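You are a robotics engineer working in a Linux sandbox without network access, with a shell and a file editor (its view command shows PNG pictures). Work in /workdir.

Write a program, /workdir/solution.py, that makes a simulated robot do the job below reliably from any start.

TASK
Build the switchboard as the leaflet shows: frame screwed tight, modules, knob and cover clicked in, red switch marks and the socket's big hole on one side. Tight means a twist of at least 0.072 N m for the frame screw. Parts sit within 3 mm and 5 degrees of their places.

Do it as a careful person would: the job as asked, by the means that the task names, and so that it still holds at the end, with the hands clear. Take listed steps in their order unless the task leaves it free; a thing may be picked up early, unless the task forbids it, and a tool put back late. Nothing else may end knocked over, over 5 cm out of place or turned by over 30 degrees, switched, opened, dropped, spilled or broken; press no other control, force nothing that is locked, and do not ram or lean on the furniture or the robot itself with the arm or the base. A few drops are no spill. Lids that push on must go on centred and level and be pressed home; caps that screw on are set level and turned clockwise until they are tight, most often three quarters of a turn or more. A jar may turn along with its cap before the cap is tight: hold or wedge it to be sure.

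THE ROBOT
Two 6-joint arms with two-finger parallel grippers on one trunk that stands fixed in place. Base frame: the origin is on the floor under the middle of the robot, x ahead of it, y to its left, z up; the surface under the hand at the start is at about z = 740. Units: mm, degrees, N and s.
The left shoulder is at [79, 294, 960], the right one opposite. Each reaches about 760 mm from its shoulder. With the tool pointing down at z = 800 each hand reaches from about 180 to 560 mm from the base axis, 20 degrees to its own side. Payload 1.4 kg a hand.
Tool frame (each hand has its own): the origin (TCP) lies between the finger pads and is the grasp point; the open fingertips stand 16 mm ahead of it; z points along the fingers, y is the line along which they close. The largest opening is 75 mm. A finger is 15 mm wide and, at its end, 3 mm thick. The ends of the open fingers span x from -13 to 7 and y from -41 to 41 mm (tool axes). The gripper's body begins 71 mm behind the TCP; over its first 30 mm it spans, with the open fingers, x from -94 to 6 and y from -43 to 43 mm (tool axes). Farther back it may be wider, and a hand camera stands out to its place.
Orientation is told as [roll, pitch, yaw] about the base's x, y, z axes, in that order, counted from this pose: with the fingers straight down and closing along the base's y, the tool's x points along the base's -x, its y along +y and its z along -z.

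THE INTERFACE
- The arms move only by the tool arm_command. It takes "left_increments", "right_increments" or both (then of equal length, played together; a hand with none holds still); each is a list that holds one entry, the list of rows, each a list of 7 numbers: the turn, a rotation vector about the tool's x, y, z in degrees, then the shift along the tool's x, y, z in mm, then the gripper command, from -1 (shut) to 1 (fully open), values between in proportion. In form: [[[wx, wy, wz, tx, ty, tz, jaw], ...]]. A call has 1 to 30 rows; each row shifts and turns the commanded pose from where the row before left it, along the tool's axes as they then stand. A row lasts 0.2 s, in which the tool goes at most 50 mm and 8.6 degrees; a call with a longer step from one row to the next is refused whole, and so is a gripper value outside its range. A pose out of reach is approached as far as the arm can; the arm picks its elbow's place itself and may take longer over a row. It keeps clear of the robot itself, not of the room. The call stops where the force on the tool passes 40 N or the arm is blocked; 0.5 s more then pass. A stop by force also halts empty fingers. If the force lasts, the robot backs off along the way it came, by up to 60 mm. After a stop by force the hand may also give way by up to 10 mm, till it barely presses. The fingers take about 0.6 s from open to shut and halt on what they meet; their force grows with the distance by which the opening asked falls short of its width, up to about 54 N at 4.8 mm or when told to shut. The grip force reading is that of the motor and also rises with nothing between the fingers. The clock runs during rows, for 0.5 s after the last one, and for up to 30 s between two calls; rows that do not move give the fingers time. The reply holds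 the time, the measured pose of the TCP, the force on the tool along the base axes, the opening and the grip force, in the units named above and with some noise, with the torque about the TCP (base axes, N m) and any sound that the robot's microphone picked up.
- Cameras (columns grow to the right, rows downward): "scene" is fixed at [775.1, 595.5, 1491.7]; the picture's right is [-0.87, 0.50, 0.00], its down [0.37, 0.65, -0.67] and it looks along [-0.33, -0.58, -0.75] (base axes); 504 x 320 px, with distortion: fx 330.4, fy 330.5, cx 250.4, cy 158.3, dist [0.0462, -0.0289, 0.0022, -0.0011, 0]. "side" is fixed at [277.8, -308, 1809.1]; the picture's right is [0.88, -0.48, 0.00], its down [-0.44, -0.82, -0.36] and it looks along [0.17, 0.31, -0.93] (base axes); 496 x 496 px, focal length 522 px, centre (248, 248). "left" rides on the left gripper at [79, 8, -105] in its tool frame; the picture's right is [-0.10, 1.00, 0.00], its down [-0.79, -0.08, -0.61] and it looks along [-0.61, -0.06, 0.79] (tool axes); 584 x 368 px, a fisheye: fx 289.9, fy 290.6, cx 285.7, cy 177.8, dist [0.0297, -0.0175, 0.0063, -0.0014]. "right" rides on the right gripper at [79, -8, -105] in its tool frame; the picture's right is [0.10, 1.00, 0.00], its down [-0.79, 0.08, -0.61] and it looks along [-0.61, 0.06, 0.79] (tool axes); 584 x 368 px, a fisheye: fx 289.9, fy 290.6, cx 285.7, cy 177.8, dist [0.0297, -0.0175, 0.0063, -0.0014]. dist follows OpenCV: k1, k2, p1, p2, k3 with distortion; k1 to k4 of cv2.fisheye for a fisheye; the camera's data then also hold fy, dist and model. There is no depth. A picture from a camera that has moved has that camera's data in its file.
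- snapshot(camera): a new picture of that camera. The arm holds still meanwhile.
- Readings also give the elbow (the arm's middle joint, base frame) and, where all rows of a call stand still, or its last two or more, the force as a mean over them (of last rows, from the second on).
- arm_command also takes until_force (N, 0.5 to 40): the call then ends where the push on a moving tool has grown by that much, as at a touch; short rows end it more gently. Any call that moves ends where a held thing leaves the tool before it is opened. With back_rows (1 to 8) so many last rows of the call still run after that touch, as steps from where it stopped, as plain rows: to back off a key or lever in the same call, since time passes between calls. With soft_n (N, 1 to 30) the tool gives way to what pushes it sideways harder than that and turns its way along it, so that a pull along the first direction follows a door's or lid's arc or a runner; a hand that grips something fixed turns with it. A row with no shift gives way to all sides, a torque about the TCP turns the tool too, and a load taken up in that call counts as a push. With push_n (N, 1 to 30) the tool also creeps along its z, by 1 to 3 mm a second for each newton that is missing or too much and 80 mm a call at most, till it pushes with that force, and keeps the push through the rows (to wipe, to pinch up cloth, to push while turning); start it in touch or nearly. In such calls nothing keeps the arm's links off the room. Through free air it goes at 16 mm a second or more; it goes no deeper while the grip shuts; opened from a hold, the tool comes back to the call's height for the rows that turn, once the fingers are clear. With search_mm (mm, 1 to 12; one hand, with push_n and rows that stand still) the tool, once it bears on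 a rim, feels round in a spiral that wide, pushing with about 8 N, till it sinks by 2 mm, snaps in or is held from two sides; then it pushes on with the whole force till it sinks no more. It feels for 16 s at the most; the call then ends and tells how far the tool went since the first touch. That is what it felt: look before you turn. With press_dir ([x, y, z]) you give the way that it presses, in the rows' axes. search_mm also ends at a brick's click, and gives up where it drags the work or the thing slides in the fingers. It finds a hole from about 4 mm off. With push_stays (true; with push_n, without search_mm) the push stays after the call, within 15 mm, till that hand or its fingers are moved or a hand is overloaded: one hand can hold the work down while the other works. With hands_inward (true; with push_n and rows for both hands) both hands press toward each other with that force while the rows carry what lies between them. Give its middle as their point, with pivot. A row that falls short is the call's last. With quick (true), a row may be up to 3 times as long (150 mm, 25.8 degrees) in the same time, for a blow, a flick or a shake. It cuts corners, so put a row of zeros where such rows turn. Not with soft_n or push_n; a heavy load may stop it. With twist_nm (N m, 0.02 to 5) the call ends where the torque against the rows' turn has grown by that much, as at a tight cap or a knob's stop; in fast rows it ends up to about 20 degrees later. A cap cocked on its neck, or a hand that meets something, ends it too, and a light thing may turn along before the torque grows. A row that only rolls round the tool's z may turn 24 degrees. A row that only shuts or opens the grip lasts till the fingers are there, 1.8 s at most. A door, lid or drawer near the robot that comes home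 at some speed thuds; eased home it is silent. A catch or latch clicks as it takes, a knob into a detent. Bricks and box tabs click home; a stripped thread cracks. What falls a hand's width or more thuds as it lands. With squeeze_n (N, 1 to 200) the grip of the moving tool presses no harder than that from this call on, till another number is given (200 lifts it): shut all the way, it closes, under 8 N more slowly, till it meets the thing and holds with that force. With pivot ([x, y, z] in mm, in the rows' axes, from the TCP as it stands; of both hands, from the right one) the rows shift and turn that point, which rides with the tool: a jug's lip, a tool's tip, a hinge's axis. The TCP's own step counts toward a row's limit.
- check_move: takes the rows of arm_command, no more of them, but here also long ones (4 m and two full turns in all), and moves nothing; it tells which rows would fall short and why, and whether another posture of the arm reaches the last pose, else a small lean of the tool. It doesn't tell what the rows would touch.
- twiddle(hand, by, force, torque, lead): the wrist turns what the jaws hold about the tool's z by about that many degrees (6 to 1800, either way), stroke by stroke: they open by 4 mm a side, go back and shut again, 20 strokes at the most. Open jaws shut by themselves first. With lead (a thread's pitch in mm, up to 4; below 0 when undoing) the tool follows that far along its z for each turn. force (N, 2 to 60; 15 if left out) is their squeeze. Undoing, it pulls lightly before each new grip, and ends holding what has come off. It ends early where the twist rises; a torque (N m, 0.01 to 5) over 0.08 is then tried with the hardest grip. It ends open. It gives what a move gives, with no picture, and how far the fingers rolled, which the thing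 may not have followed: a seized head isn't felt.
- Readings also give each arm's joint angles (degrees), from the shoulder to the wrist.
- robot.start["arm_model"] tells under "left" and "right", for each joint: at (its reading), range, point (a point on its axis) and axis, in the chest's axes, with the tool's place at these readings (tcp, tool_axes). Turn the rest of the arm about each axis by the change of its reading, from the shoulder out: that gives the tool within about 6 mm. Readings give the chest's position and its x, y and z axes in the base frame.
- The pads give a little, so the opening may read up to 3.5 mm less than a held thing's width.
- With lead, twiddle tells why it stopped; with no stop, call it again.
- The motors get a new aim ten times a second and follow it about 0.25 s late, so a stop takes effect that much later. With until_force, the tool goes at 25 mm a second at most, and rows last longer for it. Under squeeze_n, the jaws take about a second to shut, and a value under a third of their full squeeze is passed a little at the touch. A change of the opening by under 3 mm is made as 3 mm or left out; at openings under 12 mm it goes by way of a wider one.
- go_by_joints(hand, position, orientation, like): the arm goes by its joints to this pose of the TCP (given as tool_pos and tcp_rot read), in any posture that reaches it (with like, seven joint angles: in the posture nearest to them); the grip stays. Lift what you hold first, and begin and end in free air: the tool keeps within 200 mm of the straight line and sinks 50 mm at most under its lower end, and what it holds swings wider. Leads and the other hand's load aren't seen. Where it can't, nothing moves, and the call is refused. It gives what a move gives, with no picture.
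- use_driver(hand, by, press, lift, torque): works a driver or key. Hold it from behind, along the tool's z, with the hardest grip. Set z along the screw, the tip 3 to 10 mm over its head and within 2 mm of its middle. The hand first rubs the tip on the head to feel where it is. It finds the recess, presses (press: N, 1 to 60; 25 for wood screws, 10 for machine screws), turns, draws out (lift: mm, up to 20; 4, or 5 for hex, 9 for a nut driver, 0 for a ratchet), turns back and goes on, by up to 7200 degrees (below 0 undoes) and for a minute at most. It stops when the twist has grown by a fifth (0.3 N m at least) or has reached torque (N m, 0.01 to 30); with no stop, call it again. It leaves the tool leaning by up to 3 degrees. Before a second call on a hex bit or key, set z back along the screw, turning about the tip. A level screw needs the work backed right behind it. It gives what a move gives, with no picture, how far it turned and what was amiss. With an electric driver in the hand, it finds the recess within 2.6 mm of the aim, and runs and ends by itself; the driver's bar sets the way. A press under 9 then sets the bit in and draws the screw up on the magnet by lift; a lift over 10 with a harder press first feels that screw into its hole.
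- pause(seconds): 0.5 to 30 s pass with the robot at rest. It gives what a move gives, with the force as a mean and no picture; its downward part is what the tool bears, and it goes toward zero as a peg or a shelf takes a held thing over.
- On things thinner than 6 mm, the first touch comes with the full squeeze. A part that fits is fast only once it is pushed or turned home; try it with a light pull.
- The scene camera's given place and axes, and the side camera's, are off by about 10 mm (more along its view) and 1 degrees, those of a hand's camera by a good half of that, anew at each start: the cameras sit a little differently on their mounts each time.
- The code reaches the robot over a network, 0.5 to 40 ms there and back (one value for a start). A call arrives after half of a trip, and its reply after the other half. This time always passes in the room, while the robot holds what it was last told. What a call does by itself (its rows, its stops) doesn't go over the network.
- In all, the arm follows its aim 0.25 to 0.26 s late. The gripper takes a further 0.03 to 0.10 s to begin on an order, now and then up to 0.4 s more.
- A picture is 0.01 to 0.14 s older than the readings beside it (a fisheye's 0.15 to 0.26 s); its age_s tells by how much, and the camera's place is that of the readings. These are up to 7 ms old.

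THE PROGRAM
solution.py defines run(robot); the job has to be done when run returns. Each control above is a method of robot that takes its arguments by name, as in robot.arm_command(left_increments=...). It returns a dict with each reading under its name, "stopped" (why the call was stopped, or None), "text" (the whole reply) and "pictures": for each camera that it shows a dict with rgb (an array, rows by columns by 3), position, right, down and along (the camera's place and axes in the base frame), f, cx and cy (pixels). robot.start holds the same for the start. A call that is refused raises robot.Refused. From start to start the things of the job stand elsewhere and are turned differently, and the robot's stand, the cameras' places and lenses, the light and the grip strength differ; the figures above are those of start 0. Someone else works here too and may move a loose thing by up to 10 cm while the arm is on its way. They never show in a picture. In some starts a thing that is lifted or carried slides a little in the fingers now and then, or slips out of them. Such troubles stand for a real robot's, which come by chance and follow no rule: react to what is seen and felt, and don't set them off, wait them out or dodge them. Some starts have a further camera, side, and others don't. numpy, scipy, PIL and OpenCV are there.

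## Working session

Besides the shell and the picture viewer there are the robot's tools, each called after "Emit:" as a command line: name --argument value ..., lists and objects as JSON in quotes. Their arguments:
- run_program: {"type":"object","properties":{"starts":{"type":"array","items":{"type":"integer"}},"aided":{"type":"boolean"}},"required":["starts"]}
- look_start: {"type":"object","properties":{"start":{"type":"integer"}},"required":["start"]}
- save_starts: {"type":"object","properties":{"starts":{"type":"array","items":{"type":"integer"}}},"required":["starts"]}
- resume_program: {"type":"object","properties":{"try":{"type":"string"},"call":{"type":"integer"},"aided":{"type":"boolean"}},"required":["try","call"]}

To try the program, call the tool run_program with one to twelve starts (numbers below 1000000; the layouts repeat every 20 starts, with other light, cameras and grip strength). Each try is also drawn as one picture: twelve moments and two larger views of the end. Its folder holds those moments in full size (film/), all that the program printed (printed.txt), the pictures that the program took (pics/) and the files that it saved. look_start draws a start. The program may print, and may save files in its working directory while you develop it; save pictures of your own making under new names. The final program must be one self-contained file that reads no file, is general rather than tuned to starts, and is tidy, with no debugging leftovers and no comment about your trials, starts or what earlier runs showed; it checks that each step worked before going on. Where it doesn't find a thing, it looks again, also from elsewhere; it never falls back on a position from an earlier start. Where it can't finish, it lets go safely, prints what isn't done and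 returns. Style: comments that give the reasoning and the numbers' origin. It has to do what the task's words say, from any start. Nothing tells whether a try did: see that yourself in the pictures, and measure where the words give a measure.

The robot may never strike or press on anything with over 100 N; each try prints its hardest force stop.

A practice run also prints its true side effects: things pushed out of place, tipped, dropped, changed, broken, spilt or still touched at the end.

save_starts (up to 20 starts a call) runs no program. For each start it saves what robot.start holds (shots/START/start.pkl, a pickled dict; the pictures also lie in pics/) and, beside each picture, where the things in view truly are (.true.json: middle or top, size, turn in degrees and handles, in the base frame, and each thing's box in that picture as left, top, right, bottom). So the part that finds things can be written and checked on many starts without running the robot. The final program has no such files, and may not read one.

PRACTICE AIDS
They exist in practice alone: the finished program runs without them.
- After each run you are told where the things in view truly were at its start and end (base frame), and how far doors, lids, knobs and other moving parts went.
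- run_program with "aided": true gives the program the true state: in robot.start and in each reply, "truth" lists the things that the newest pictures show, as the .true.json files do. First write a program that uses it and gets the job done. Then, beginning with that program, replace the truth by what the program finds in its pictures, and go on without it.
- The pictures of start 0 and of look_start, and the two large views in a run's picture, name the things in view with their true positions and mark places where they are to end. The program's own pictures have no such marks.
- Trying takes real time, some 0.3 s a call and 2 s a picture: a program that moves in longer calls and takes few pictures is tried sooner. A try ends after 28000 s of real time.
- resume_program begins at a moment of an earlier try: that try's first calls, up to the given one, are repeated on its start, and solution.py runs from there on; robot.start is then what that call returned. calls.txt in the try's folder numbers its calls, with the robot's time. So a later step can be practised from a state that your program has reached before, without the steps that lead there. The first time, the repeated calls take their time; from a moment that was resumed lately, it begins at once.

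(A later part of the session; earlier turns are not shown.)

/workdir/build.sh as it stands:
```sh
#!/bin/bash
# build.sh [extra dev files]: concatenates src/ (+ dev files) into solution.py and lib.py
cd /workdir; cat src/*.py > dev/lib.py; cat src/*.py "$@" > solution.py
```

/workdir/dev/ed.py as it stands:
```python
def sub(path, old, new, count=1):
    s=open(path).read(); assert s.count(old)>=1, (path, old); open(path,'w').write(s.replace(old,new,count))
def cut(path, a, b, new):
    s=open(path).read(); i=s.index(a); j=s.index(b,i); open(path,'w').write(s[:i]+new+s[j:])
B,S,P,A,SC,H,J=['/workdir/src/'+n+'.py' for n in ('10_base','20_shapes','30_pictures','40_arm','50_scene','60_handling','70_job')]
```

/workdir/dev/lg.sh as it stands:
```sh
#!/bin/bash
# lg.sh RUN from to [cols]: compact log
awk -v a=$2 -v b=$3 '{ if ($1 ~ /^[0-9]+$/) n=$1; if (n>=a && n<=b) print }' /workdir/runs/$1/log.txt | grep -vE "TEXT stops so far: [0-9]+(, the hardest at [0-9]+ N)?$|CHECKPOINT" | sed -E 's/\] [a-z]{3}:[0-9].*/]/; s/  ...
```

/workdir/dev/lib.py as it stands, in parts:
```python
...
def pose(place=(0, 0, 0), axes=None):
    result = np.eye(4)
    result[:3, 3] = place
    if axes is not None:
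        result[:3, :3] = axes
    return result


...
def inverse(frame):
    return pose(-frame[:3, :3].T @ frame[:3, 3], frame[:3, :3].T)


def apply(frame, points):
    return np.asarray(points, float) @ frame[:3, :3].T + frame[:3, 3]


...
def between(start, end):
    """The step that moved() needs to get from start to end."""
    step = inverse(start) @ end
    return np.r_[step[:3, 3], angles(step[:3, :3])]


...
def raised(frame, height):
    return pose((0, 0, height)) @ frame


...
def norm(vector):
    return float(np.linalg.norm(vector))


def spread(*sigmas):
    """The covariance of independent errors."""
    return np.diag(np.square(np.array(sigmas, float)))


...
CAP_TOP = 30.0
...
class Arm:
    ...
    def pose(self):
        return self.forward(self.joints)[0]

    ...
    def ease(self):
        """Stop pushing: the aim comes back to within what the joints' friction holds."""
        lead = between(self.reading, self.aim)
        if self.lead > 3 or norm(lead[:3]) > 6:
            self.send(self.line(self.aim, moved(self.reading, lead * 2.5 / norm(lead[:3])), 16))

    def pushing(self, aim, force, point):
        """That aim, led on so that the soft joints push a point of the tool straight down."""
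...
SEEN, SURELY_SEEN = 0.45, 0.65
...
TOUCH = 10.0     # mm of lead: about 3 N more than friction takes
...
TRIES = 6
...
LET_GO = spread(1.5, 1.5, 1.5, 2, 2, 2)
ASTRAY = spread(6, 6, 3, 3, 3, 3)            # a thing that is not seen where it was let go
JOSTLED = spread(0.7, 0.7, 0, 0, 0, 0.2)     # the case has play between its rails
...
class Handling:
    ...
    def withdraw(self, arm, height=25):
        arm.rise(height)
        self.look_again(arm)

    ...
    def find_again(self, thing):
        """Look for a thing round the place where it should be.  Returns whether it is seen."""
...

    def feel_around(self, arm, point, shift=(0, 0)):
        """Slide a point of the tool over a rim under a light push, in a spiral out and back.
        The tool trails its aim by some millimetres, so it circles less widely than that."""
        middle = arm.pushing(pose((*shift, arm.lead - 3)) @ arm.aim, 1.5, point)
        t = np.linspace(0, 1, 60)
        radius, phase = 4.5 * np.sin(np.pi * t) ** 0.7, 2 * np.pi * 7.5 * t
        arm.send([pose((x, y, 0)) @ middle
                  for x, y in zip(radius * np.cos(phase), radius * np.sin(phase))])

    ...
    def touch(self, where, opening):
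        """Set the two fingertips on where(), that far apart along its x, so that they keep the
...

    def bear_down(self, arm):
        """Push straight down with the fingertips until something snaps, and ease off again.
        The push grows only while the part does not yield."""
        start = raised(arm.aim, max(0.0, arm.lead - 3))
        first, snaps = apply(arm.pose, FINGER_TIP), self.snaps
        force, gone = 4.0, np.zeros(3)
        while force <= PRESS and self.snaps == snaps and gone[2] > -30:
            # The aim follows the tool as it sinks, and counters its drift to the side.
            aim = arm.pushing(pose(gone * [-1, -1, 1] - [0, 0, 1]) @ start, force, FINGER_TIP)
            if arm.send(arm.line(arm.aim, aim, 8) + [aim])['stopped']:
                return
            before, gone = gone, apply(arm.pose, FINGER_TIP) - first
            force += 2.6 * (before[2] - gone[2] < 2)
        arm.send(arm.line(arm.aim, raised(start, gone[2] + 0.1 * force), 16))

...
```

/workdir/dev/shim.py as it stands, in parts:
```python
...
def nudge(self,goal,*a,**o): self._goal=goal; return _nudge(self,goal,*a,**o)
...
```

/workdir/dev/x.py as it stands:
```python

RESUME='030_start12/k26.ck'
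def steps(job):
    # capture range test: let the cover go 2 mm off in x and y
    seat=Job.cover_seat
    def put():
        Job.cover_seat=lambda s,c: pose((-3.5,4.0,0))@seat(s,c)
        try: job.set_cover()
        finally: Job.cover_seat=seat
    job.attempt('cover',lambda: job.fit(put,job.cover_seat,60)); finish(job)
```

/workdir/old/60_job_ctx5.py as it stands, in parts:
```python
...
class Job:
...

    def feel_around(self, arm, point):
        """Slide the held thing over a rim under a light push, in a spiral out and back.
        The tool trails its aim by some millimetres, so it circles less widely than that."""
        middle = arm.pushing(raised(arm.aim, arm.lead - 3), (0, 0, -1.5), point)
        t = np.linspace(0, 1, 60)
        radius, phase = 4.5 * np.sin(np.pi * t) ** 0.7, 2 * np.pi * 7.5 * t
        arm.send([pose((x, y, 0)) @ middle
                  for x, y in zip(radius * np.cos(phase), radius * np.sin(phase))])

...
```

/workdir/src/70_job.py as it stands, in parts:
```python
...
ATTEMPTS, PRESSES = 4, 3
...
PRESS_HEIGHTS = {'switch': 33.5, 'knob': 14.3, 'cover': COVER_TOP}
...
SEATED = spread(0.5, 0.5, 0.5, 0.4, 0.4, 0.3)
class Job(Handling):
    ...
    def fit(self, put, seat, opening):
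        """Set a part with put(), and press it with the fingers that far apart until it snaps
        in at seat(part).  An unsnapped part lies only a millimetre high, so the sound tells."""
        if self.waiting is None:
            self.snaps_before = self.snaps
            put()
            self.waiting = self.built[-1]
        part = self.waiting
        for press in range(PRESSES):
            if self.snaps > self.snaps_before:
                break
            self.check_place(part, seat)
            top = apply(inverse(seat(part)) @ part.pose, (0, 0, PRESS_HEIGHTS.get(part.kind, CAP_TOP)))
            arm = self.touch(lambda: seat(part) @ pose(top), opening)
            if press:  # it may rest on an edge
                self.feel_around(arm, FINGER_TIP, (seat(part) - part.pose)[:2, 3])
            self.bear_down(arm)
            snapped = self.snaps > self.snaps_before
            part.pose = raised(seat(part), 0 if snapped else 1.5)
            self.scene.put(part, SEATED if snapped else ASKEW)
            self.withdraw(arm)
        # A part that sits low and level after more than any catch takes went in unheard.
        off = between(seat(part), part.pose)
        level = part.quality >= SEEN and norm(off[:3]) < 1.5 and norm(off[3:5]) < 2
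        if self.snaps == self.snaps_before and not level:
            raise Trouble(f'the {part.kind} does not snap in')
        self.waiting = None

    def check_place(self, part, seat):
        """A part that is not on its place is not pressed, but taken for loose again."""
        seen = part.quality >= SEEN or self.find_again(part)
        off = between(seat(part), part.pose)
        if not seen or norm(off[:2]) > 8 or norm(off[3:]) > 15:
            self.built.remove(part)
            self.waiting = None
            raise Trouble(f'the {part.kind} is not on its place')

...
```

```bash
cd /workdir && dev/lg.sh 032_start12 756 900 170 | grep -v knob
```

```text
756 r 1 [453.1 -221.5 806.6] lag [1.3 1 -0.2] F [-3.3 -0.3 2.2] w 27 miss [-0.6 1.4 -0.6] creep
757 r 1 [453.2 -222.7 804.9] lag [1.6 0.8 0.2] F [-2 -0.9 0.5] w 27 miss [-0.4 0.2 -0.3] creep
758 r 1 [453.2 -222.6 804.9] lag [1.6 0.7 0.1] F [-1.3 0.9 -0.1] w 27 rest<set_cover
759 LOOK right [-0.4 0.2 -0 -0 0.1 -0]
 held cover 0.71 dgrip [-0.3 0.1 0.1 0 0 0.1] [465.9 -70.3 803.1][0 0.2 -0.1] true [466, -70, 809] y-90 t0 z [803, 815]
760 r 3 [455.3 -221.6 806] lag [-0.1 -0 -0.8] F [-0.1 0.3 1] w 37 grip<release
761 r 4 [453.4 -221.4 827.3] lag [1.7 -0.2 3.7] F [-1.8 -1.8 -1.9] w 37 move<rise
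762 r 1 [453.5 -221.4 827.4] lag [1.6 -0.2 3.6] F [-0.5 -0.4 -0.6] w 37 rest<rise
763 LOOK right [0.2 -0.5 0.2 -0.1 -0.1 0.1]
 moved cover 0.48 [-1.9 0.7 -2.2 -1 -1.2 0.6] [463.8 -69.5 790.5][-1 -1 0.5] true [464, -70, 805] y-90 t14 z [785, 824]
764 r 1 [452.4 -222.4 857.9] lag [0.6 0.6 2.3] F [-0.2 0 -1.6] w 59.9 move<go
765 r 17 [464.4 -71.3 860.9] lag [-0.7 2 -0.9] F [-4.4 -1.8 -1.8] w 59.9 move<go
766 r 2 [465.4 -69.2 823.9] lag [-1.7 -0.1 -2.8] F [7.3 3 0.1] w 59.9 move<go
767 r 3 [463.7 -70 813.9] lag [-1.8 0.5 -3.4] F [-1.9 -1.3 0.6] w 59.9 miss [0.2 -0.6 0.7] close_in
768 r 1 [463.7 -70 814] lag [-1.8 0.5 -3.6] F [-1.8 -1.3 0.5] w 59.9 rest<close_in
769 LOOK right [0.7 -0.2 0.1 0.1 -0.1 -0.1]
 moved cover 0.54 [-0.7 -0.1 0.7 -0.1 0.2 -0.2] [463.1 -69.6 791.2][-1 -0.8 0.3] true [464, -69, 805] y-90 t8 z [794, 816]
770 r 2 [464.8 -69.9 812.4] lag [-3 1 -8.8] F [-3 -2.2 1.9] w 59.9 miss [1.2 -0.5 5.2] creep
771 r 2 [465.2 -69.3 811.2] lag [-4.5 1.1 -15.9] F [-1.5 -2.8 7.5] w 59.9 miss [1.4 0 7] creep
772 r 2 [465 -69.7 811.3] lag [-10.4 -2.4 -16.9] F [-1 -0.8 4.8] w 59.9 bear_down<fit<<lambda>
773 r 3 [464.8 -69.6 810.8] lag [-14.2 -4.8 -24.5] F [-0.1 -2 6.1] w 59.9 bear_down<fit<<lambda>
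774 r 3 [464.9 -69.6 810.2] lag [-18.4 -7.5 -32.5] F [0.4 -0.1 10.2] w 59.9 bear_down<fit<<lambda>
775 r 3 [464.9 -70 809.5] lag [-22.8 -10 -40.2] F [-2.3 -1.3 11.5] w 59.9 bear_down<fit<<lambda>
776 r 3 [464.6 -69.9 809.1] lag [-27.2 -12.7 -48.3] F [-2.5 -0.5 14.2] w 59.9 bear_down<fit<<lambda>
777 r 3 [465.1 -71.2 808.7] lag [-32 -14.6 -56] F [1.2 0.3 16.3] w 59.9 bear_down<fit<<lambda>
778 r 3 [464.8 -70.7 808.1] lag [-37.1 -17 -63.3] F [-1.5 -0.6 21.3] w 59.9 bear_down<fit<<lambda>
779 r 3 [464.6 -70.7 807.6] lag [-41.5 -20.7 -70.7] F [-4 -2.5 21.7] w 59.9 bear_down<fit<<lambda>
780 r 3 [463.2 -72.2 805.7] lag [-45.1 -22.5 -76.6] F [-3.1 -1 25.4] w 59.9 bear_down<fit<<lambda>
781 r 3 [461.7 -72.3 801.4] lag [-48 -24.5 -81.6] F [-4.2 -2.4 26.8] w 59.9 bear_down<fit<<lambda>
782 r 2 [461.9 -72.7 800.7] lag [-47.5 -24.3 -85.4] F [-5.7 -3 28] w 59.9 bear_down<fit<<lambda>
783 r 7 [466.4 -70.3 811] lag [-5.5 1.8 -10.3] F [-6.7 -4.4 2.4] w 59.9 bear_down<fit<<lambda>
784 r 5 [465.9 -70.4 831.8] lag [0.4 0 4.3] F [8.7 4.5 -0.7] w 59.9 move<rise
785 r 1 [466.3 -70.8 831.8] lag [0 0.4 4.2] F [2.7 1.6 0.2] w 59.9 rest<rise
786 LOOK right [-0.1 0.1 -0.3 0.1 0.1 -0.1]
 moved case 0.00 [0.8 0 -0 0 0 -0.1] [470 -75 748][0 0 0] true [471, -75, 768] y-90 t0 z [748, 788]
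 moved switch 0.64 [0.9 0 -0 -0 0 -0.1] [469.7 -49.9 772.3][0 -0 -0.2] true [471, -49, 789] y-90 t0 z [772, 807]
 moved indicator 0.92 [1 0 0 0 0 -0.1] [469.1 25.1 772.7][-0.6 0.2 0] true [470, 26, 789] y-90 t1 z [772, 806]
 moved switch 0.81 [0.9 0 0 0 0 -0.1] [469.7 -24.8 772.4][-0 0.4 -0.3] true [471, -24, 789] y-90 t0 z [772, 807]
 moved fuse 0.63 [1.1 0 -0 -0 0 -0.1] [469.5 49.4 772.4][-0.5 0.1 0] true [470, 51, 789] y-90 t0 z [772, 806]
 moved switch 0.95 [0.8 0 -0 -0 0 -0.1] [469.7 -75 772.5][-0.2 0.3 -0.2] true [471, -74, 789] y-90 t0 z [772, 807]
 moved frame 0.00 [0.8 0 -0 -0 0 -0.1] [469.5 -75.1 782.1][-0 -0.1 -0.1] true [470, -74, 787] y-90 t0 z [782, 792]
 moved cover 0.47 [-2.4 -0.1 1.3 -0.6 3.8 -0.1] [466.2 -75.2 794.4][-0.6 3.7 -0] true [465, -69, 805] y-90 t11 z [789, 820]
 moved switch 0.92 [1 0 -0 0 0 -0.1] [469.7 0.5 772.3][0.4 0 -0.3] true [471, 1, 789] y-90 t0 z [772, 807]
787 r 1 [463 -73.1 856.3] lag [2.3 2.3 4] F [-0.4 -0.1 -1.2] w 59.9 move<go
788 r 1 [466.1 -76.1 858.9] lag [0.8 0.9 1.3] F [-3.5 -1.3 0.3] w 59.9 move<go
789 r 2 [467.9 -74.8 829] lag [-0.9 -0.3 -3.9] F [0.7 1 1.9] w 59.9 move<go
790 r 3 [466.4 -74.9 815.9] lag [-0.5 -0.5 -2.7] F [-2.9 -0.9 -0.4] w 59.9 miss [-0.4 0.2 -1.2] close_in
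791 r 1 [466.4 -74.9 815.9] lag [-0.5 -0.5 -2.7] F [-2.2 0.2 1.1] w 59.9 rest<close_in
792 LOOK right [-0.3 0.1 -0.1 0.1 0.1 -0.1]
 moved cover 0.55 [0 -0.1 0.4 -0.2 0.3 -0.2] [466.2 -75.2 794.8][-0.8 4 -0.1] true [465, -69, 805] y-90 t11 z [790, 819]
793 r 1 [468.2 -74.3 813.3] lag [-1.8 -1.2 -5] F [2.3 1.5 2.2] w 59.9 miss [1.2 0.8 2.2] creep
794 r 2 [468.6 -74.1 812.6] lag [-3.4 -2.2 -9.5] F [3.6 1.6 5.3] w 59.9 miss [1.5 1 4.5] creep
795 r 2 [468.2 -73.7 812.1] lag [-4.5 -3.5 -15.6] F [1.4 0.9 6] w 59.9 miss [1 1.4 5.9] creep
797 r 60 [469.3 -75.1 813] lag [-4.9 -3.2 -8.7] F [-2.1 -0.1 1.3] w 59.9 feel_around<fit<<lambda>
798 r 3 [468.7 -74.6 812.4] lag [-9.9 -7 -16.1] F [-2.5 -1.1 4.3] w 59.9 bear_down<fit<<lambda>
799 r 3 [468.7 -75 811.9] lag [-13.2 -9.4 -24.3] F [-1.2 -1.4 6.2] w 59.9 bear_down<fit<<lambda>
800 r 3 [468.3 -75.1 811.1] lag [-16.8 -11.4 -32] F [-2.1 -0.9 8.7] w 59.9 bear_down<fit<<lambda>
801 r 3 [468.5 -75.2 810.4] lag [-20.8 -13.6 -40] F [-1.8 -0.5 11.6] w 59.9 bear_down<fit<<lambda>
802 r 3 [468.4 -75.2 810] lag [-25.3 -16.1 -48.1] F [-1.5 0.5 14.5] w 59.9 bear_down<fit<<lambda>
803 r 3 [468.1 -75.2 809.5] lag [-29.3 -18.6 -55.6] F [0.2 1.3 17.7] w 59.9 bear_down<fit<<lambda>
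804 r 3 [467.8 -75 808.9] lag [-33.3 -21.6 -63.1] F [-2.3 -1 20.6] w 59.9 bear_down<fit<<lambda>
805 r 3 [467.2 -75.5 808.3] lag [-37.2 -24 -70.5] F [-0.7 0.7 22.5] w 59.9 bear_down<fit<<lambda>
806 r 3 [467.4 -75.6 807.9] lag [-41.7 -26.3 -78.1] F [-6.2 -0.1 25.5] w 59.9 bear_down<fit<<lambda>
807 r 3 [465.4 -76.4 804.7] lag [-45.1 -28.5 -82.3] F [-3.2 0.5 26.7] w 59.9 bear_down<fit<<lambda>
808 r 2 [464.6 -76.8 801.8] lag [-43.1 -27.6 -83.1] F [-4.9 -1.8 26.7] w 59.9 bear_down<fit<<lambda>
809 r 2 [464.6 -76.9 801.6] lag [-42.8 -27.3 -85.9] F [-3.7 -0.3 28.9] w 59.9 bear_down<fit<<lambda>
810 r 7 [469.5 -74.9 812.2] lag [-4.9 -3.6 -10.6] F [-2.3 -0.8 3.3] w 59.9 bear_down<fit<<lambda>
811 r 5 [468 -75.6 830.7] lag [1.3 0.6 6.6] F [-1.7 -1.2 -2.7] w 59.9 move<rise
812 r 1 [467.9 -75.2 830.7] lag [1.4 0.2 6.6] F [-0.4 0.2 -0.4] w 59.9 rest<rise
813 LOOK right [0.1 -0.9 0.2 0.1 -0 -0]
 moved case 0.00 [1.5 0.1 -0 0 -0 0] [470 -75 748][0 0 0] true [471, -75, 768] y-90 t0 z [748, 788]
 moved socket 0.00 [1.5 0.1 -0 0 0 0] [469.5 -187.4 772.4][-0.1 -0.1 -0.2] true [471, -187, 788] y-90 t0 z [772, 803]
 moved switch 0.65 [1.5 0.1 -0 -0 0 0] [469.7 -49.9 772.2][0 -0 -0.2] true [471, -49, 789] y-90 t0 z [772, 807]
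 moved indicator 0.86 [1.5 0.1 0 -0 0 0] [469.1 25.1 772.7][-0.6 0.2 0] true [471, 26, 789] y-90 t1 z [772, 806]
 moved switch 0.72 [1.5 0.1 0 0 0 0] [469.7 -24.8 772.4][0.1 0.4 -0.3] true [471, -24, 789] y-90 t0 z [772, 807]
 moved bell 0.93 [1.5 0.1 0 0 -0 0] [469.2 -100.1 772.3][-0.5 -0.1 -0] true [470, -99, 789] y-90 t0 z [772, 806]
 moved fuse 0.60 [1.5 0.1 0 -0 -0 0] [469.5 49.4 772.4][-0.5 0.1 0] true [471, 51, 789] y-90 t0 z [772, 806]
 moved dimmer 0.95 [1.5 0.2 -0 0 0 0] [469.5 -136.4 772.4][0.5 -0 -0.1] true [471, -137, 793] y-90 t0 z [772, 813]
 moved switch 0.92 [1.5 0.1 0 -0 -0 0] [469.7 -75 772.5][-0.2 0.3 -0.1] true [471, -74, 789] y-90 t0 z [772, 807]
 moved frame 0.00 [1.5 0.1 -0 0 -0 0] [469.5 -75.1 782.1][-0 -0.1 -0.1] true [471, -74, 787] y-90 t0 z [782, 792]
 moved cover 0.50 [-1.4 0.1 1 -0.6 6.3 -0.2] [466.5 -75.1 794.2][-0.7 6.1 -0.3] true [465, -69, 805] y-90 t11 z [789, 820]
 moved switch 0.90 [1.5 0.2 -0 0 0 0] [469.7 0.6 772.3][0.4 0 -0.3] true [471, 1, 789] y-90 t0 z [772, 807]
814 r 1 [466.2 -74 853.9] lag [1 -1.5 6.3] F [5.6 2.9 -0.6] w 59.9 move<go
815 r 1 [467.7 -74.7 855.3] lag [-0.1 -0.5 4.9] F [2.6 1.7 0.3] w 59.9 move<go
816 r 2 [468.9 -73.4 830.1] lag [-1.2 -1.6 -5.4] F [4.3 2.7 1.8] w 59.9 move<go
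817 r 3 [467.6 -75.3 816.1] lag [-1.1 -1.3 -4.6] F [-4.3 -2.8 1.1] w 59.9 miss [-0.1 -0.3 -0.7] close_in
818 r 1 [468 -75.8 816.3] lag [-1.6 -0.8 -4.8] F [-1.1 0.2 1.3] w 59.9 rest<close_in
819 LOOK right [-0.2 0 -0 0.2 0 -0.1]
 moved cover 0.63 [0.2 -0.1 0 -0.1 -0.9 -0.1] [466.7 -75 794.2][-0.7 5.2 -0.3] true [465, -69, 805] y-90 t11 z [789, 820]
820 r 2 [468.7 -75.5 812.9] lag [-2.6 -0.2 -6.9] F [-6.3 -3.3 0.6] w 59.9 miss [1 -0.5 2.1] creep
821 r 2 [468.9 -74.8 812.2] lag [-3.7 -0.4 -11.3] F [1.8 1.3 4] w 59.9 miss [1.1 0.3 4.4] creep
823 r 60 [469.9 -74.9 812.7] lag [-4.4 -1.6 -8.3] F [2 1 3.1] w 59.9 feel_around<fit<<lambda>
824 r 3 [469.3 -75.1 812.1] lag [-9.4 -4.8 -16.2] F [0.2 -0.6 5.4] w 59.9 bear_down<fit<<lambda>
825 r 3 [469.6 -75.6 811.9] lag [-13 -6.4 -24.7] F [-2.1 -0.6 7.4] w 59.9 bear_down<fit<<lambda>
826 r 3 [469.5 -75.5 811.5] lag [-17.2 -8.5 -32.8] F [-0.5 1.3 9.9] w 59.9 bear_down<fit<<lambda>
827 r 3 [468.8 -75.3 810.5] lag [-20.5 -11.3 -40] F [-1.4 0.8 11.5] w 59.9 bear_down<fit<<lambda>
828 r 3 [468.8 -75.5 810] lag [-24.2 -13.8 -48.4] F [-0.6 0.9 15.6] w 59.9 bear_down<fit<<lambda>
829 r 3 [468.6 -75.3 809.7] lag [-28.3 -16.5 -56.4] F [-3.4 -1.3 17.9] w 59.9 bear_down<fit<<lambda>
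830 r 3 [468.6 -75.5 809.2] lag [-32.6 -19.2 -63.8] F [-3.8 -1.1 19.8] w 59.9 bear_down<fit<<lambda>
831 r 3 [468.1 -75.7 808.5] lag [-36.8 -21.7 -71.1] F [-0.5 -0.3 22.3] w 59.9 bear_down<fit<<lambda>
832 r 3 [467.9 -75.8 807.9] lag [-41.1 -24.3 -78.5] F [-3.9 -1.3 24.4] w 59.9 bear_down<fit<<lambda>
833 r 3 [466.1 -76.9 804.6] lag [-44.2 -26.2 -83.1] F [-3.9 -0.3 25.9] w 59.9 bear_down<fit<<lambda>
834 r 2 [465.3 -77.2 802.1] lag [-42.4 -25.1 -84.3] F [-4.8 -1.7 27.5] w 59.9 bear_down<fit<<lambda>
835 r 2 [465.4 -77.2 801.9] lag [-42.3 -25 -86.8] F [-5.8 -2.4 28.7] w 59.9 bear_down<fit<<lambda>
836 r 7 [470.1 -75.3 812.4] lag [-4.6 -1.3 -10.5] F [-4.1 -2.4 2.8] w 59.9 bear_down<fit<<lambda>
837 r 5 [468 -76.2 831.6] lag [1.9 0.8 5.8] F [-0.4 0.2 -0.9] w 59.9 move<rise
838 r 1 [468.1 -76.2 831.6] lag [1.9 0.8 5.8] F [-0.2 0 -0.9] w 59.9 rest<rise
839 LOOK right [0 -1.1 0.2 0 -0 -0]
 moved case 0.00 [1.2 0.2 -0 0 -0 0] [470 -75 748][0 0 0] true [471, -75, 768] y-90 t0 z [748, 788]
 moved socket 0.00 [1.3 0.2 -0 0 0 0] [469.5 -187.4 772.4][-0.1 -0.1 -0.2] true [471, -187, 788] y-90 t0 z [772, 803]
 moved switch 0.57 [1.2 0.2 -0 -0 -0 0] [469.8 -49.8 772.2][0 -0.1 -0.2] true [471, -49, 789] y-90 t0 z [772, 807]
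 moved indicator 0.78 [1.2 0.2 0 0 -0 0] [469.1 25.1 772.7][-0.6 0.2 0] true [471, 26, 789] y-90 t1 z [772, 806]
 moved switch 0.61 [1.2 0.2 0 0 0 0] [469.7 -24.8 772.4][0.1 0.4 -0.2] true [471, -24, 789] y-90 t0 z [772, 807]
 moved bell 0.82 [1.2 0.2 0 0 0 0.1] [469.3 -100.1 772.3][-0.5 -0.2 -0] true [470, -99, 789] y-90 t0 z [772, 806]
 moved fuse 0.60 [1.1 0.2 0 -0 -0 0] [469.5 49.4 772.4][-0.5 0.1 0] true [471, 51, 789] y-90 t0 z [772, 807]
 moved dimmer 0.74 [1.3 0.2 -0 0 0 0.1] [469.6 -136.3 772.3][0.5 -0 -0.1] true [471, -137, 793] y-90 t0 z [772, 813]
 moved switch 0.85 [1.2 0.2 0 -0 -0 0] [469.8 -75 772.5][-0.2 0.3 -0.1] true [471, -74, 789] y-90 t0 z [772, 807]
 moved frame 0.00 [1.2 0.2 -0 -0 -0 0] [469.5 -75.1 782.1][-0 -0.1 -0.1] true [471, -74, 787] y-90 t0 z [782, 792]
 moved cover 0.75 [-1.5 0.1 0.5 -0.7 8 -0.2] [466.7 -75.2 793.7][-0.8 7.9 -0.3] true [466, -69, 805] y-90 t11 z [790, 820]
 moved switch 0.89 [1.2 0.2 -0 0 0 0] [469.7 0.6 772.3][0.4 0 -0.3] true [471, 1, 789] y-90 t0 z [772, 807]
839 PRINT Trouble with cover: the cover does not snap in
840 r 1 [467.5 -75.7 832.6] lag [1.3 -0.4 1.3] F [-9.7 -5.3 -2.6] w 59.9 ease<clear_hands
841 r 3 [468.2 -76.3 833.7] lag [0.6 0.2 0.1] F [-3.4 -1 -0.9] w 69.9 grip<clear_hands
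842 r 4 [466.7 -76.7 858.5] lag [1.4 0.4 5.3] F [1.3 0.4 -1] w 69.9 move<rise
843 r 1 [466.7 -76.7 858.4] lag [1.4 0.3 5.3] F [0.1 -0.6 -0.6] w 69.9 rest<rise
844 r 1 [468.1 -75.8 858.1] lag [0 0.7 2] F [2.2 2.3 0.3] w 59.9 move<go
845 r 2 [469.6 -75.5 829.3] lag [-1.2 0.6 -5.1] F [1.4 0.6 1.3] w 59.9 move<go
846 r 3 [467.7 -73.8 814.7] lag [-0.8 -0.7 -3.5] F [5.9 3.1 0.5] w 59.9 miss [-0.5 1.2 -1.6] close_in
847 r 1 [467.8 -74.2 814.4] lag [-0.9 -0.3 -3.2] F [0.4 -0.1 1.2] w 59.9 rest<close_in
848 LOOK right [0.3 -0.2 -0.2 0 -0 0]
 moved cover 0.60 [-0.3 0.2 1.1 -0.1 1.3 0.1] [466.9 -75.5 794.8][-0.8 9.1 -0.3] true [466, -69, 805] y-90 t8 z [794, 816]
849 r 1 [469.4 -74.2 813.3] lag [-2 -1.1 -6.2] F [6.8 2.7 2] w 59.9 miss [1.1 0.9 3] creep
850 r 2 [469.9 -75.3 812.4] lag [-3.6 -0.9 -11.5] F [4.3 1.9 3.8] w 59.9 miss [1.6 -0.2 5.2] creep
851 r 3 [469.5 -75.4 812.1] lag [-9.2 -4.4 -16.5] F [1.3 0.7 4.7] w 59.9 bear_down<fit<<lambda>
852 r 3 [469.2 -75.5 811.5] lag [-12.6 -6.6 -24.6] F [-0.3 -0.4 6.7] w 59.9 bear_down<fit<<lambda>
853 r 3 [469.1 -75.3 810.7] lag [-16.6 -9.3 -32.6] F [-2.2 -0.9 8.4] w 59.9 bear_down<fit<<lambda>
854 r 3 [469.6 -76.6 810.4] lag [-21.6 -10.9 -41] F [-0.4 0.2 13] w 59.9 bear_down<fit<<lambda>
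855 r 3 [468.9 -75.6 809.6] lag [-25.9 -13.5 -48.4] F [-1 -0.1 13.9] w 59.9 bear_down<fit<<lambda>
856 r 3 [468.9 -76 809.1] lag [-30.1 -16.8 -56.5] F [-3.3 -1.6 17.9] w 59.9 bear_down<fit<<lambda>
857 r 3 [468.9 -75.9 808.8] lag [-34.9 -19.5 -64.2] F [0.4 0.5 20.4] w 59.9 bear_down<fit<<lambda>
858 r 3 [468 -76.6 807.8] lag [-39 -22 -71] F [-0.9 0.3 22.5] w 59.9 bear_down<fit<<lambda>
859 r 3 [467.7 -76.7 807] lag [-43.2 -24.4 -78.7] F [-3.1 -1.4 24.6] w 59.9 bear_down<fit<<lambda>
860 r 3 [466 -77.8 803.5] lag [-46.7 -26.4 -83.1] F [-2.6 -1 26.7] w 59.9 bear_down<fit<<lambda>
861 r 2 [465.4 -78 801.3] lag [-45.2 -25.4 -85] F [-5.6 -0.8 28] w 59.9 bear_down<fit<<lambda>
862 r 2 [465.5 -78.1 801.1] lag [-45.2 -25.4 -87] F [-5.7 -2.8 27.2] w 59.9 bear_down<fit<<lambda>
863 r 7 [470.5 -75.8 812.2] lag [-4 -0.4 -11.2] F [0.7 0.2 4.3] w 59.9 bear_down<fit<<lambda>
864 r 5 [468.6 -76.2 832.5] lag [1.8 0.2 4.7] F [5.5 2.7 -1.2] w 59.9 move<rise
865 r 1 [468.8 -76.6 832.3] lag [1.6 0.6 5] F [0.6 0.2 -0.1] w 59.9 rest<rise
866 LOOK right [-0.1 0 0 0 0 -0]
 moved cover 0.42 [0 -0.2 -0 -0 0 -0] [469.4 -75.1 793.2][-0 -0.1 -0.1] true [466, -69, 805] y-90 t11 z [790, 820]
867 r 1 [466.5 -76.6 855.5] lag [2.2 0.2 4.7] F [-0.6 -0.9 -1.8] w 74.7 move<go
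868 r 17 [440.1 -71.4 862.6] lag [-0.2 -2.2 -1.5] F [10.4 4.5 1.5] w 74.7 move<go
869 r 1 [439.8 -72.3 861.8] lag [0.1 -1.3 -0.6] F [2.2 1.6 0.5] w 74.7 rest<stand_over
870 LOOK right [0.6 0.5 0 -0.1 -0.1 -0]
 moved case 1.00 [-2.1 -0.1 -0 -0 0 0.1] [470 -75 748][0 0 0] true [471, -75, 768] y-90 t0 z [748, 788]
 moved socket 0.90 [-2.1 -0.1 0 0 0 0.1] [469.4 -187.3 772.4][-0.1 -0.1 -0.2] true [471, -187, 788] y-90 t0 z [772, 803]
 moved switch 0.78 [-2.1 -0.1 -0 -0 0 0.1] [469.8 -49.8 772.2][0 -0 -0.2] true [471, -49, 789] y-90 t0 z [772, 807]
 moved indicator 0.85 [-2.2 -0.1 -0 -0 0 0.1] [469.1 25.1 772.7][-0.6 0.2 0] true [471, 26, 789] y-90 t1 z [772, 806]
 moved switch 0.74 [-2.2 -0.1 -0 -0 -0 0] [469.7 -24.7 772.4][0.2 0.4 -0.2] true [471, -24, 789] y-90 t0 z [772, 807]
 moved bell 0.88 [-2.1 -0.1 0 0 -0 0] [469.3 -100.1 772.4][-0.4 -0.2 -0] true [471, -99, 789] y-90 t0 z [772, 806]
 moved fuse 0.73 [-2.3 -0.1 -0 0 0 0] [469.5 49.4 772.4][-0.5 0.1 0] true [471, 51, 789] y-90 t0 z [772, 807]
 moved dimmer 0.85 [-2.1 -0.1 -0 -0 0 0.1] [469.6 -136.3 772.3][0.5 -0 -0.1] true [471, -137, 793] y-90 t0 z [772, 813]
 moved switch 0.91 [-2.1 -0.1 -0 -0 0 0.1] [469.8 -75 772.5][-0.2 0.3 -0.1] true [471, -74, 789] y-90 t0 z [772, 807]
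 moved frame 0.00 [-2.1 -0.1 0 0 0 0.1] [469.5 -75.1 782.1][-0 -0.1 -0.1] true [471, -74, 787] y-90 t0 z [782, 792]
 moved cover 0.90 [-6.1 4.9 6.1 -0.5 -10.1 -0.1] [465.5 -70.1 799.3][-0.5 -10.2 -0.2] true [466, -69, 805] y-90 t11 z [790, 820]
 moved switch 0.95 [-2.2 -0.1 -0 0 0 0.1] [469.7 0.6 772.3][0.5 0 -0.3] true [471, 1, 789] y-90 t0 z [772, 807]
871 r 17 [463.7 -70.1 856.9] lag [-0.2 0.1 3.3] F [-3.4 -1.1 -1.4] w 59.9 move<go
872 r 1 [466.9 -68.9 832.7] lag [-3.2 -1 -3] F [0.7 0.8 2.4] w 59.9 move<go
873 r 3 [462.3 -71.4 819.6] lag [-1.9 0.4 -0.7] F [1.6 1.6 1.2] w 59.9 miss [-1.2 -1.5 -2.2] close_in
874 r 1 [462.2 -71.2 819.6] lag [-1.8 0.2 -0.7] F [1.1 0.6 1] w 59.9 rest<close_in
875 LOOK right [-0.2 0.4 -0.3 0.2 0.1 -0.2]
 moved cover 0.72 [0.1 0.1 -0.4 -0.1 -0.4 -0] [465.7 -70 798.9][-0.6 -10.6 -0.2] true [466, -69, 805] y-90 t11 z [790, 820]
876 r 1 [461.7 -71.3 816.6] lag [0 1.5 -1.5] F [-4.2 -1.8 -0.1] w 59.9 miss [-1.8 -1.4 0.8] creep
877 r 1 [463.6 -69.7 813.7] lag [-0 1.3 -2.4] F [-3.9 -1.4 0.1] w 59.9 miss [0.1 0.3 0.9] creep
878 r 1 [463.8 -69.6 813.4] lag [-0.2 0.9 -5] F [0.8 1.1 2.4] w 59.9 miss [0.2 0.4 2.6] creep
879 r 1 [465.2 -69.6 812.2] lag [-1.7 0.5 -8.5] F [-0.6 -0.2 3.6] w 59.9 miss [1.5 0.4 3.4] creep
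881 r 60 [467.7 -71.5 812.9] lag [-2.7 -3.7 -8.6] F [0 1.1 3.4] w 59.9 feel_around<fit<<lambda>
882 r 3 [467.4 -71.7 812.1] lag [-8.4 -7.2 -16.1] F [-3.2 -1.3 4.5] w 59.9 bear_down<fit<<lambda>
883 r 3 [467.1 -71.8 811.6] lag [-12 -9.4 -24.6] F [0.5 0.6 7.3] w 59.9 bear_down<fit<<lambda>
884 r 3 [466.7 -72 810.9] lag [-15.7 -11.7 -32.6] F [-1.9 1 10.6] w 59.9 bear_down<fit<<lambda>
885 r 3 [466.5 -72.1 810.4] lag [-19.5 -14.2 -40.7] F [-3.8 -1.9 10.9] w 59.9 bear_down<fit<<lambda>
886 r 3 [466.7 -72.2 809.9] lag [-24 -16.8 -48.6] F [-6 -1.9 14] w 59.9 bear_down<fit<<lambda>
887 r 3 [466.4 -72 809.4] lag [-28.8 -19.8 -56.3] F [-7 -2.8 16.1] w 59.9 bear_down<fit<<lambda>
888 r 3 [466.5 -72.3 809] lag [-33.4 -22.6 -63.9] F [-1.7 0.5 19.8] w 59.9 bear_down<fit<<lambda>
889 r 3 [466.3 -72.4 808.5] lag [-38.3 -25.3 -71.3] F [-5.1 -0.7 22.8] w 59.9 bear_down<fit<<lambda>
890 r 3 [464.7 -73.3 806.5] lag [-41.7 -27.6 -77.1] F [-1.9 0.8 24.1] w 59.9 bear_down<fit<<lambda>
891 r 3 [463.5 -73.6 803.5] lag [-44.8 -29.7 -83.5] F [-3 -0.3 28.4] w 59.9 bear_down<fit<<lambda>
892 r 2 [463.3 -73.7 801.5] lag [-44 -29.5 -84.8] F [-5.3 -1.2 26.7] w 59.6 bear_down<fit<<lambda>
893 r 7 [468.2 -71.8 812.2] lag [-3.1 -3.5 -10.8] F [-1.8 -0.3 4.3] w 59.9 bear_down<fit<<lambda>
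894 r 5 [466.5 -73.1 831.9] lag [1.6 1.1 5.4] F [-1.1 -0.7 -0.9] w 59.9 move<rise
895 r 1 [466.5 -73 832.1] lag [1.5 1 5.2] F [-0.7 -0.4 -1] w 59.9 rest<rise
896 LOOK right [0 -0 -0 -0.1 0 -0]
 moved cover 0.80 [-1.7 -0.1 6.5 -0.3 -10 -0.2] [467.4 -74.9 799.7][-0.4 -10.1 -0.3] true [468, -70, 804] y-90 t10 z [790, 819]
897 r 1 [465.5 -73.2 855.5] lag [0.6 0.4 4.8] F [-0.5 -0.5 -1.1] w 59.9 move<go
898 r 1 [465.6 -74.5 856.4] lag [-0.2 -0.4 3.8] F [3.7 2.5 0] w 59.9 move<go
899 r 1 [466.7 -73.7 833.9] lag [-1.1 -1.2 -3.8] F [3.1 2 1.6] w 59.9 move<go
900 r 3 [466.1 -74.7 821.4] lag [-1.8 -1.3 -3.1] F [7.3 2.3 0.2] w 59.9 miss [0.7 0.1 -0.8] close_in
```

```bash
cd /workdir && cat > /tmp/e3.py <<'EOF'
exec(open('/workdir/dev/ed.py').read())
sub(H,"def feel_around(self, arm, point, shift=(0, 0)):","def feel_around(self, arm, point):")
sub(H,"arm.pushing(pose((*shift, arm.lead - 3)) @ arm.aim, 1.5, point)","arm.pushing(raised(arm.aim, arm.lead - 3), 1.5, point)")
sub(H,'''    def bear_down(self, arm):''','''    def drag(self, arm, shift):
        """Draw what lies under the fingertips along by that level shift."""
        goal = pose(shift * [1, 1, 0]) @ arm.pose
        for _ in range(2 * TRIES):
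            goal[2, 3] = arm.pose[2, 3] + (arm.lead - TOUCH) / 2
            if norm((goal - arm.pose)[:2, 3]) < 0.7 or arm.nudge(goal)['stopped']:
                break
        arm.ease()

    def bear_down(self, arm):''')
cut(J,'''        for press in range(PRESSES):''','''        # A part that sits low''','''        for _ in range(PRESSES):
            if self.snaps > self.snaps_before:
                break
            self.check_place(part, seat)
            top = apply(inverse(seat(part)) @ part.pose, (0, 0, PRESS_HEIGHTS.get(part.kind, CAP_TOP)))
            arm = self.touch(lambda: seat(part) @ pose(top), opening)
            if norm((seat(part) - part.pose)[:2, 3]) > 2:  # the bevels catch it from 1.5 mm off
                self.drag(arm, (seat(part) - part.pose)[:3, 3])
            self.bear_down(arm)
            if self.snaps > self.snaps_before:
                part.pose = seat(part)
                self.scene.put(part, SEATED)
            else:
                self.scene.put(part, ASTRAY)
            self.withdraw(arm)
''')
sub(J,'''        seen = part.quality >= SEEN or self.find_again(part)
        off = between(seat(part), part.pose)
        if not seen or norm(off[:2]) > 8 or norm(off[3:]) > 15:''','''        seen = part.quality >= SEEN + 0.15 or self.find_again(part)
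        off = between(seat(part), part.pose)
        if not seen or norm(off[:2]) > 12 or norm(off[3:]) > 20:''')
sub(H,"spread(6, 6, 3, 3, 3, 3)  ","spread(5, 5, 4, 4, 6, 3)  ")
EOF
python3 /tmp/e3.py; sed -i "s/    job.attempt('cover'/    global ATTEMPTS; ATTEMPTS=1\n    job.attempt('cover'/" dev/x.py; ./build.sh dev/shim.py dev/x.py; sed -n '/def fit(self/,/def slot/p' src/70_job.py
```

```text
    def fit(self, put, seat, opening):
        """Set a part with put(), and press it with the fingers that far apart until it snaps
        in at seat(part).  An unsnapped part lies only a millimetre high, so the sound tells."""
        if self.waiting is None:
            self.snaps_before = self.snaps
            put()
            self.waiting = self.built[-1]
        part = self.waiting
        for _ in range(PRESSES):
            if self.snaps > self.snaps_before:
                break
            self.check_place(part, seat)
            top = apply(inverse(seat(part)) @ part.pose, (0, 0, PRESS_HEIGHTS.get(part.kind, CAP_TOP)))
            arm = self.touch(lambda: seat(part) @ pose(top), opening)
            if norm((seat(part) - part.pose)[:2, 3]) > 2:  # the bevels catch it from 1.5 mm off
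                self.drag(arm, (seat(part) - part.pose)[:3, 3])
            self.bear_down(arm)
            if self.snaps > self.snaps_before:
                part.pose = seat(part)
                self.scene.put(part, SEATED)
            else:
                self.scene.put(part, ASTRAY)
            self.withdraw(arm)
        # A part that sits low and level after more than any catch takes went in unheard.
        off = between(seat(part), part.pose)
        level = part.quality >= SEEN and norm(off[:3]) < 1.5 and norm(off[3:5]) < 2
        if self.snaps == self.snaps_before and not level:
            raise Trouble(f'the {part.kind} does not snap in')
        self.waiting = None

    def check_place(self, part, seat):
        """A part that is not on its place is not pressed, but taken for loose again."""
        seen = part.quality >= SEEN + 0.15 or self.find_again(part)
        off = between(seat(part), part.pose)
        if not seen or norm(off[:2]) > 12 or norm(off[3:]) > 20:
            self.built.remove(part)
            self.waiting = None
            raise Trouble(f'the {part.kind} is not on its place')

    def slot(self, y, module):
```

Emit:
resume_program --try "030_start12" --call 725 --aided true

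```text
start 12: the program ran to its end; ended at 925 s after 168 calls; force stops 0; side effects: none; picture: runs/033_start12/film.png
truly, at the start (base frame, mm): module frame middle [575.0, -75.0, 763.0], turned -90.0 degrees; fuse module middle [460.0, 145.0, 765.0], turned -90.0 degrees; indicator module middle [460.0, 265.0, 765.0], turned -90.0 degrees; switch module middle [550.0, 145.0, 765.0], turned -90.0 degrees; switch module middle [550.0, 205.0, 765.0], turned -90.0 degrees; switch module middle [550.0, 265.0, 765.0], turned -90.0 degrees; switch module middle [640.0, 205.0, 765.0], turned -90.0 degrees; bell module middle [460.0, 205.0, 765.0], turned -90.0 degrees; dimmer module middle [460.0, -310.0, 768.0], turned -90.0 degrees; socket module middle [460.0, -395.0, 763.0], turned -90.0 degrees; dimmer knob middle [545.0, -310.0, 756.0], turned -90.0 degrees; cover plate middle [680.0, -75.0, 763.0], turned -90.0 degrees; yellow t-shirt middle [549.0, 492.0, 772.0], its own corners (two of the hem, then the upper outer ends) [[545.0, 571.0, 741.0], [553.0, 499.0, 741.0], [451.0, 443.0, 741.0], [626.0, 547.0, 741.0]], the middle of its top edge [526.0, 408.0, 745.0], 20% lying open; cross screwdriver middle [620.0, -410.0, 763.0], turned -180.0 degrees
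truly, at the end (base frame, mm): module frame middle [470.0, -74.0, 787.0], turned -90.0 degrees; fuse module middle [470.0, 51.0, 789.0], turned -90.0 degrees; indicator module middle [470.0, 26.0, 789.0], turned -90.0 degrees; switch module middle [470.0, 1.0, 789.0], turned -90.0 degrees; switch module middle [471.0, -24.0, 789.0], turned -90.0 degrees; switch module middle [470.0, -74.0, 789.0], turned -90.0 degrees; switch module middle [471.0, -50.0, 789.0], turned -90.0 degrees; bell module middle [470.0, -99.0, 789.0], turned -90.0 degrees; dimmer module middle [470.0, -137.0, 793.0], turned -90.0 degrees; socket module middle [470.0, -187.0, 788.0], turned -90.0 degrees; dimmer knob middle [470.0, -137.0, 811.0], turned -90.0 degrees; cover plate middle [470.0, -72.0, 801.0], turned -90.0 degrees; yellow t-shirt middle [549.0, 492.0, 772.0], its own corners (two of the hem, then the upper outer ends) [[545.0, 571.0, 741.0], [553.0, 499.0, 741.0], [451.0, 443.0, 741.0], [626.0, 547.0, 741.0]], the middle of its top edge [526.0, 408.0, 745.0], 20% lying open; switchboard case middle [471.0, -75.0, 768.0], turned -90.0 degrees; cross screwdriver middle [620.0, -410.0, 763.0], turned -180.0 degrees; switchboard board middle [570.0, -75.0, 749.0], turned -90.0 degrees
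886 Trouble with cover: the cover does not snap in
893 real 314 s
```

```bash
cd /workdir && dev/lg.sh 033_start12 760 900 150 | grep -E "cover|drag|snap|PRINT" | head -50
```

```text
760 r 1 [455.6 -222 804.2] lag [-1.6 0.3 -1.7] F [-0.1 0.1 0.1] w 27 miss [0.9 0.9 -0] set_cover
761 r 1 [455.4 -222 804.5] lag [-2.6 -0.6 -2] F [-0.8 -0.4 -1] w 27 miss [0.9 0.9 0.3] set_cover
762 r 1 [455.4 -221.2 804.7] lag [-3.6 -2.3 -2.5] F [4.7 0.8 0.5] w 27 miss [0.8 1.7 0.6] set_cover
763 r 1 [455.7 -223.1 804.6] lag [-4.7 -2.2 -2.9] F [2.4 1 0] w 27 miss [1.1 -0.1 0.4] set_cover
764 r 1 [455.7 -223.1 804.5] lag [-4.7 -2.1 -2.9] F [2.1 0.8 0.9] w 27 rest<set_cover
 held cover 0.72 dgrip [-0.3 0 0.1 0 0 0.1] [467.4 -70.6 802.3][0.2 -0.3 -0.1] true [467, -69, 808] y-90 t1 z [802, 815]
768 r 1 [454.8 -223.1 805.2] lag [-5 -2.2 -0.8] F [0.8 0.6 -1.4] w 27 rest<set_cover
 held cover 0.70 dgrip [-0.3 0 0.1 0 0 0.1] [466.4 -70.8 802.7][0.1 -0.1 -0.1] true [467, -70, 808] y-90 t0 z [802, 815]
 moved cover 0.40 [0 -0.1 0 0 0 0.1] [466.4 -70.7 792.7][0.1 -0.1 -0.1] true [466, -70, 805] y-90 t11 z [789, 820]
 moved cover 0.87 [0.6 0.9 7 -1.1 -9.7 0.2] [466.9 -69.9 799.7][-1 -9.9 0.3] true [466, -70, 805] y-90 t11 z [789, 820]
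 moved cover 0.81 [0.2 -0.5 -0.3 0.2 -0.6 0.1] [467.2 -70.4 799.4][-0.9 -10.4 0.4] true [466, -70, 805] y-90 t11 z [789, 820]
787 r 2 [467.5 -69.5 812.5] lag [-2.7 -7.4 -9.6] F [-0.8 1.2 3.5] w 59.9 miss [-1.9 4.3 0.5] drag
788 r 1 [468.1 -71.1 812.8] lag [-1.6 -10 -10] F [2.1 2.7 2.3] w 59.9 miss [-1.3 2.5 0.5] drag
789 r 1 [468.2 -81.4 806.3] lag [-0.6 -2.9 -3.3] F [-7.8 -3.7 -1.2] w 59.9 miss [-0.6 -7.2 -6.4] drag
790 r 2 [467.6 -79.7 805.3] lag [0.9 2.8 -5.6] F [-1.9 -1.5 3.4] w 59.9 miss [-1.2 -5.6 2.3] drag
791 r 2 [468.3 -77.4 805] lag [1.8 6.1 -7.4] F [-3.6 -2.5 3.4] w 59.9 miss [-0.7 -3.2 1.9] drag
792 r 1 [468.4 -77.1 804.9] lag [2.6 9.2 -8.5] F [-2.7 -2.4 4] w 59.9 miss [-0.6 -2.9 1.2] drag
793 r 1 [468.9 -72.2 805.2] lag [2.9 7.8 -9.3] F [-4.1 -2.7 2.5] w 59.9 miss [-0.4 1.5 1] drag
794 r 1 [469.2 -72 805] lag [2.9 6 -9.5] F [-1.1 -1 4] w 59.9 miss [-0.1 1.7 0.3] drag
795 r 1 [469.4 -72.2 805.1] lag [2.9 4.3 -9.9] F [1.5 0.7 4.5] w 59.9 miss [0 1.6 0.3] drag
796 r 1 [469.3 -72.5 804.9] lag [2.9 2.7 -9.8] F [-5.6 -4.7 4.2] w 59.9 miss [-0 1.4 -0.1] drag
797 r 1 [469.5 -72.6 805.1] lag [2.7 1.4 -10.1] F [-3.7 -1.5 4] w 59.9 miss [0.2 1.3 0.3] drag
798 r 1 [469.7 -73.2 805] lag [2.2 0.7 -10] F [-1.2 0 3.4] w 59.9 miss [0.4 0.7 -0.2] drag
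799 r 1 [469.7 -73.4 805.4] lag [0.5 0.4 -2.8] F [-1.4 -0.9 0.9] w 59.9 ease<drag
 moved cover 0.94 [2.2 3.5 -3.9 -0.8 9.4 -0.2] [469.8 -67.3 795.9][-1.7 -1 0.1] true [470, -67, 800] y-90 t1 z [792, 809]
 moved cover 0.95 [-0.1 -0.1 0 0 0.2 -0] [469.8 -67.7 795.9][-1.6 -0.8 0.1] true [470, -67, 800] y-90 t1 z [792, 809]
825 r 2 [470.3 -68.3 805.3] lag [-2.6 -5.2 -6] F [4.4 3.6 3] w 59.9 miss [1.2 5.1 2.2] drag
826 r 2 [470.4 -68.9 805.6] lag [-4 -9.4 -8.4] F [4.3 3.6 2.5] w 59.9 miss [1.2 4.2 2.3] drag
827 r 1 [468.8 -74.5 805.2] lag [-4.2 -8.5 -8.5] F [-1.8 -0.1 2.5] w 59.9 miss [0.1 -1.1 0.4] drag
828 r 1 [468.2 -74 804.9] lag [-3.8 -8 -8.9] F [-8.4 -5 2.3] w 59.9 miss [-0.4 -0.5 0.5] drag
829 r 1 [468.7 -74.7 805] lag [-3.8 -6.8 -9.5] F [0 1.2 2.6] w 59.9 miss [0.1 -1.2 0.7] drag
830 r 1 [468.6 -74.5 805.2] lag [-3.6 -5.7 -10] F [2.9 2.1 3] w 59.9 miss [-0.1 -1.1 0.3] drag
831 r 1 [468.5 -74.6 804.7] lag [-3.4 -4.5 -9.5] F [-8 -4 1.7] w 59.9 miss [-0.1 -1.1 -0.5] drag
832 r 1 [468.4 -74.1 805] lag [-3 -3.9 -10.1] F [-1.5 -0.4 2.2] w 59.9 miss [-0.3 -0.6 0.5] drag
833 r 1 [468.4 -74.1 804.8] lag [-2.7 -3.3 -9.8] F [-2.9 -0.8 3.3] w 59.9 miss [-0.2 -0.6 -0.2] drag
834 r 1 [468.2 -73.1 805.4] lag [-0.4 -1.8 -2.9] F [3 1.2 2.1] w 59.9 ease<drag
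 moved cover 0.91 [0 -2.7 -0.1 -0.1 0.6 0] [469.5 -69.8 795.9][-1.8 -0.3 0.1] true [470, -70, 800] y-90 t1 z [792, 809]
 moved cover 0.95 [-0.1 0 -0 0 -0.2 0] [469.4 -69.9 795.9][-1.8 -0.5 0.1] true [470, -70, 800] y-90 t1 z [792, 809]
861 r 2 [470.2 -70.5 805.2] lag [-1.5 -3.4 -6.1] F [3.9 2.3 2.9] w 59.9 miss [2.2 3.6 2.9] drag
862 r 1 [470.1 -70.5 805.7] lag [-3.7 -6.8 -8.6] F [8.2 6.1 2.8] w 59.9 miss [2 3.3 2.4] drag
863 r 1 [469.4 -72.3 804.9] lag [-5.2 -8.5 -8.4] F [0.2 0.3 3.2] w 59.9 miss [1.3 1.6 -0.1] drag
864 r 1 [468.9 -72.1 805.4] lag [-6.4 -10.5 -9.7] F [5.8 2.9 3.2] w 59.9 miss [0.9 1.9 1.3] drag
865 r 1 [467.6 -75.2 805.6] lag [-6.3 -9.5 -9.9] F [-0.5 0.6 2.6] w 59.9 miss [-0.1 -1 0.3] drag
866 r 1 [467.3 -74.7 805.5] lag [-5.8 -9 -9.9] F [0.9 1 1.9] w 59.9 miss [-0.4 -0.5 -0] drag
867 r 1 [467.6 -75 805.4] lag [-5.6 -8.1 -9.9] F [0.7 1.1 2.7] w 59.9 miss [-0.1 -0.8 -0.1] drag
868 r 1 [467.7 -75 805.3] lag [-5.6 -7.3 -9.9] F [-0.3 0.4 2.8] w 59.9 miss [-0 -0.8 -0] drag
869 r 1 [467.7 -74.9 805.1] lag [-5.5 -6.4 -9.8] F [1.5 2.3 5.1] w 59.9 miss [-0 -0.8 -0.2] drag
870 r 1 [467.6 -74.7 805.3] lag [-5.4 -5.8 -10.1] F [-2.3 -0.7 3.4] w 59.9 miss [-0.1 -0.6 0.3] drag
871 r 1 [467.6 -74.1 805.5] lag [-1 -1.7 -2.2] F [-7.1 -4.1 1.3] w 59.9 ease<drag
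 moved cover 0.95 [0.3 -1.5 0.6 0.2 -0.1 -0.1] [469.6 -71.4 796.5][-1.6 -0.5 -0] true [470, -72, 801] y-90 t1 z [793, 808]
```

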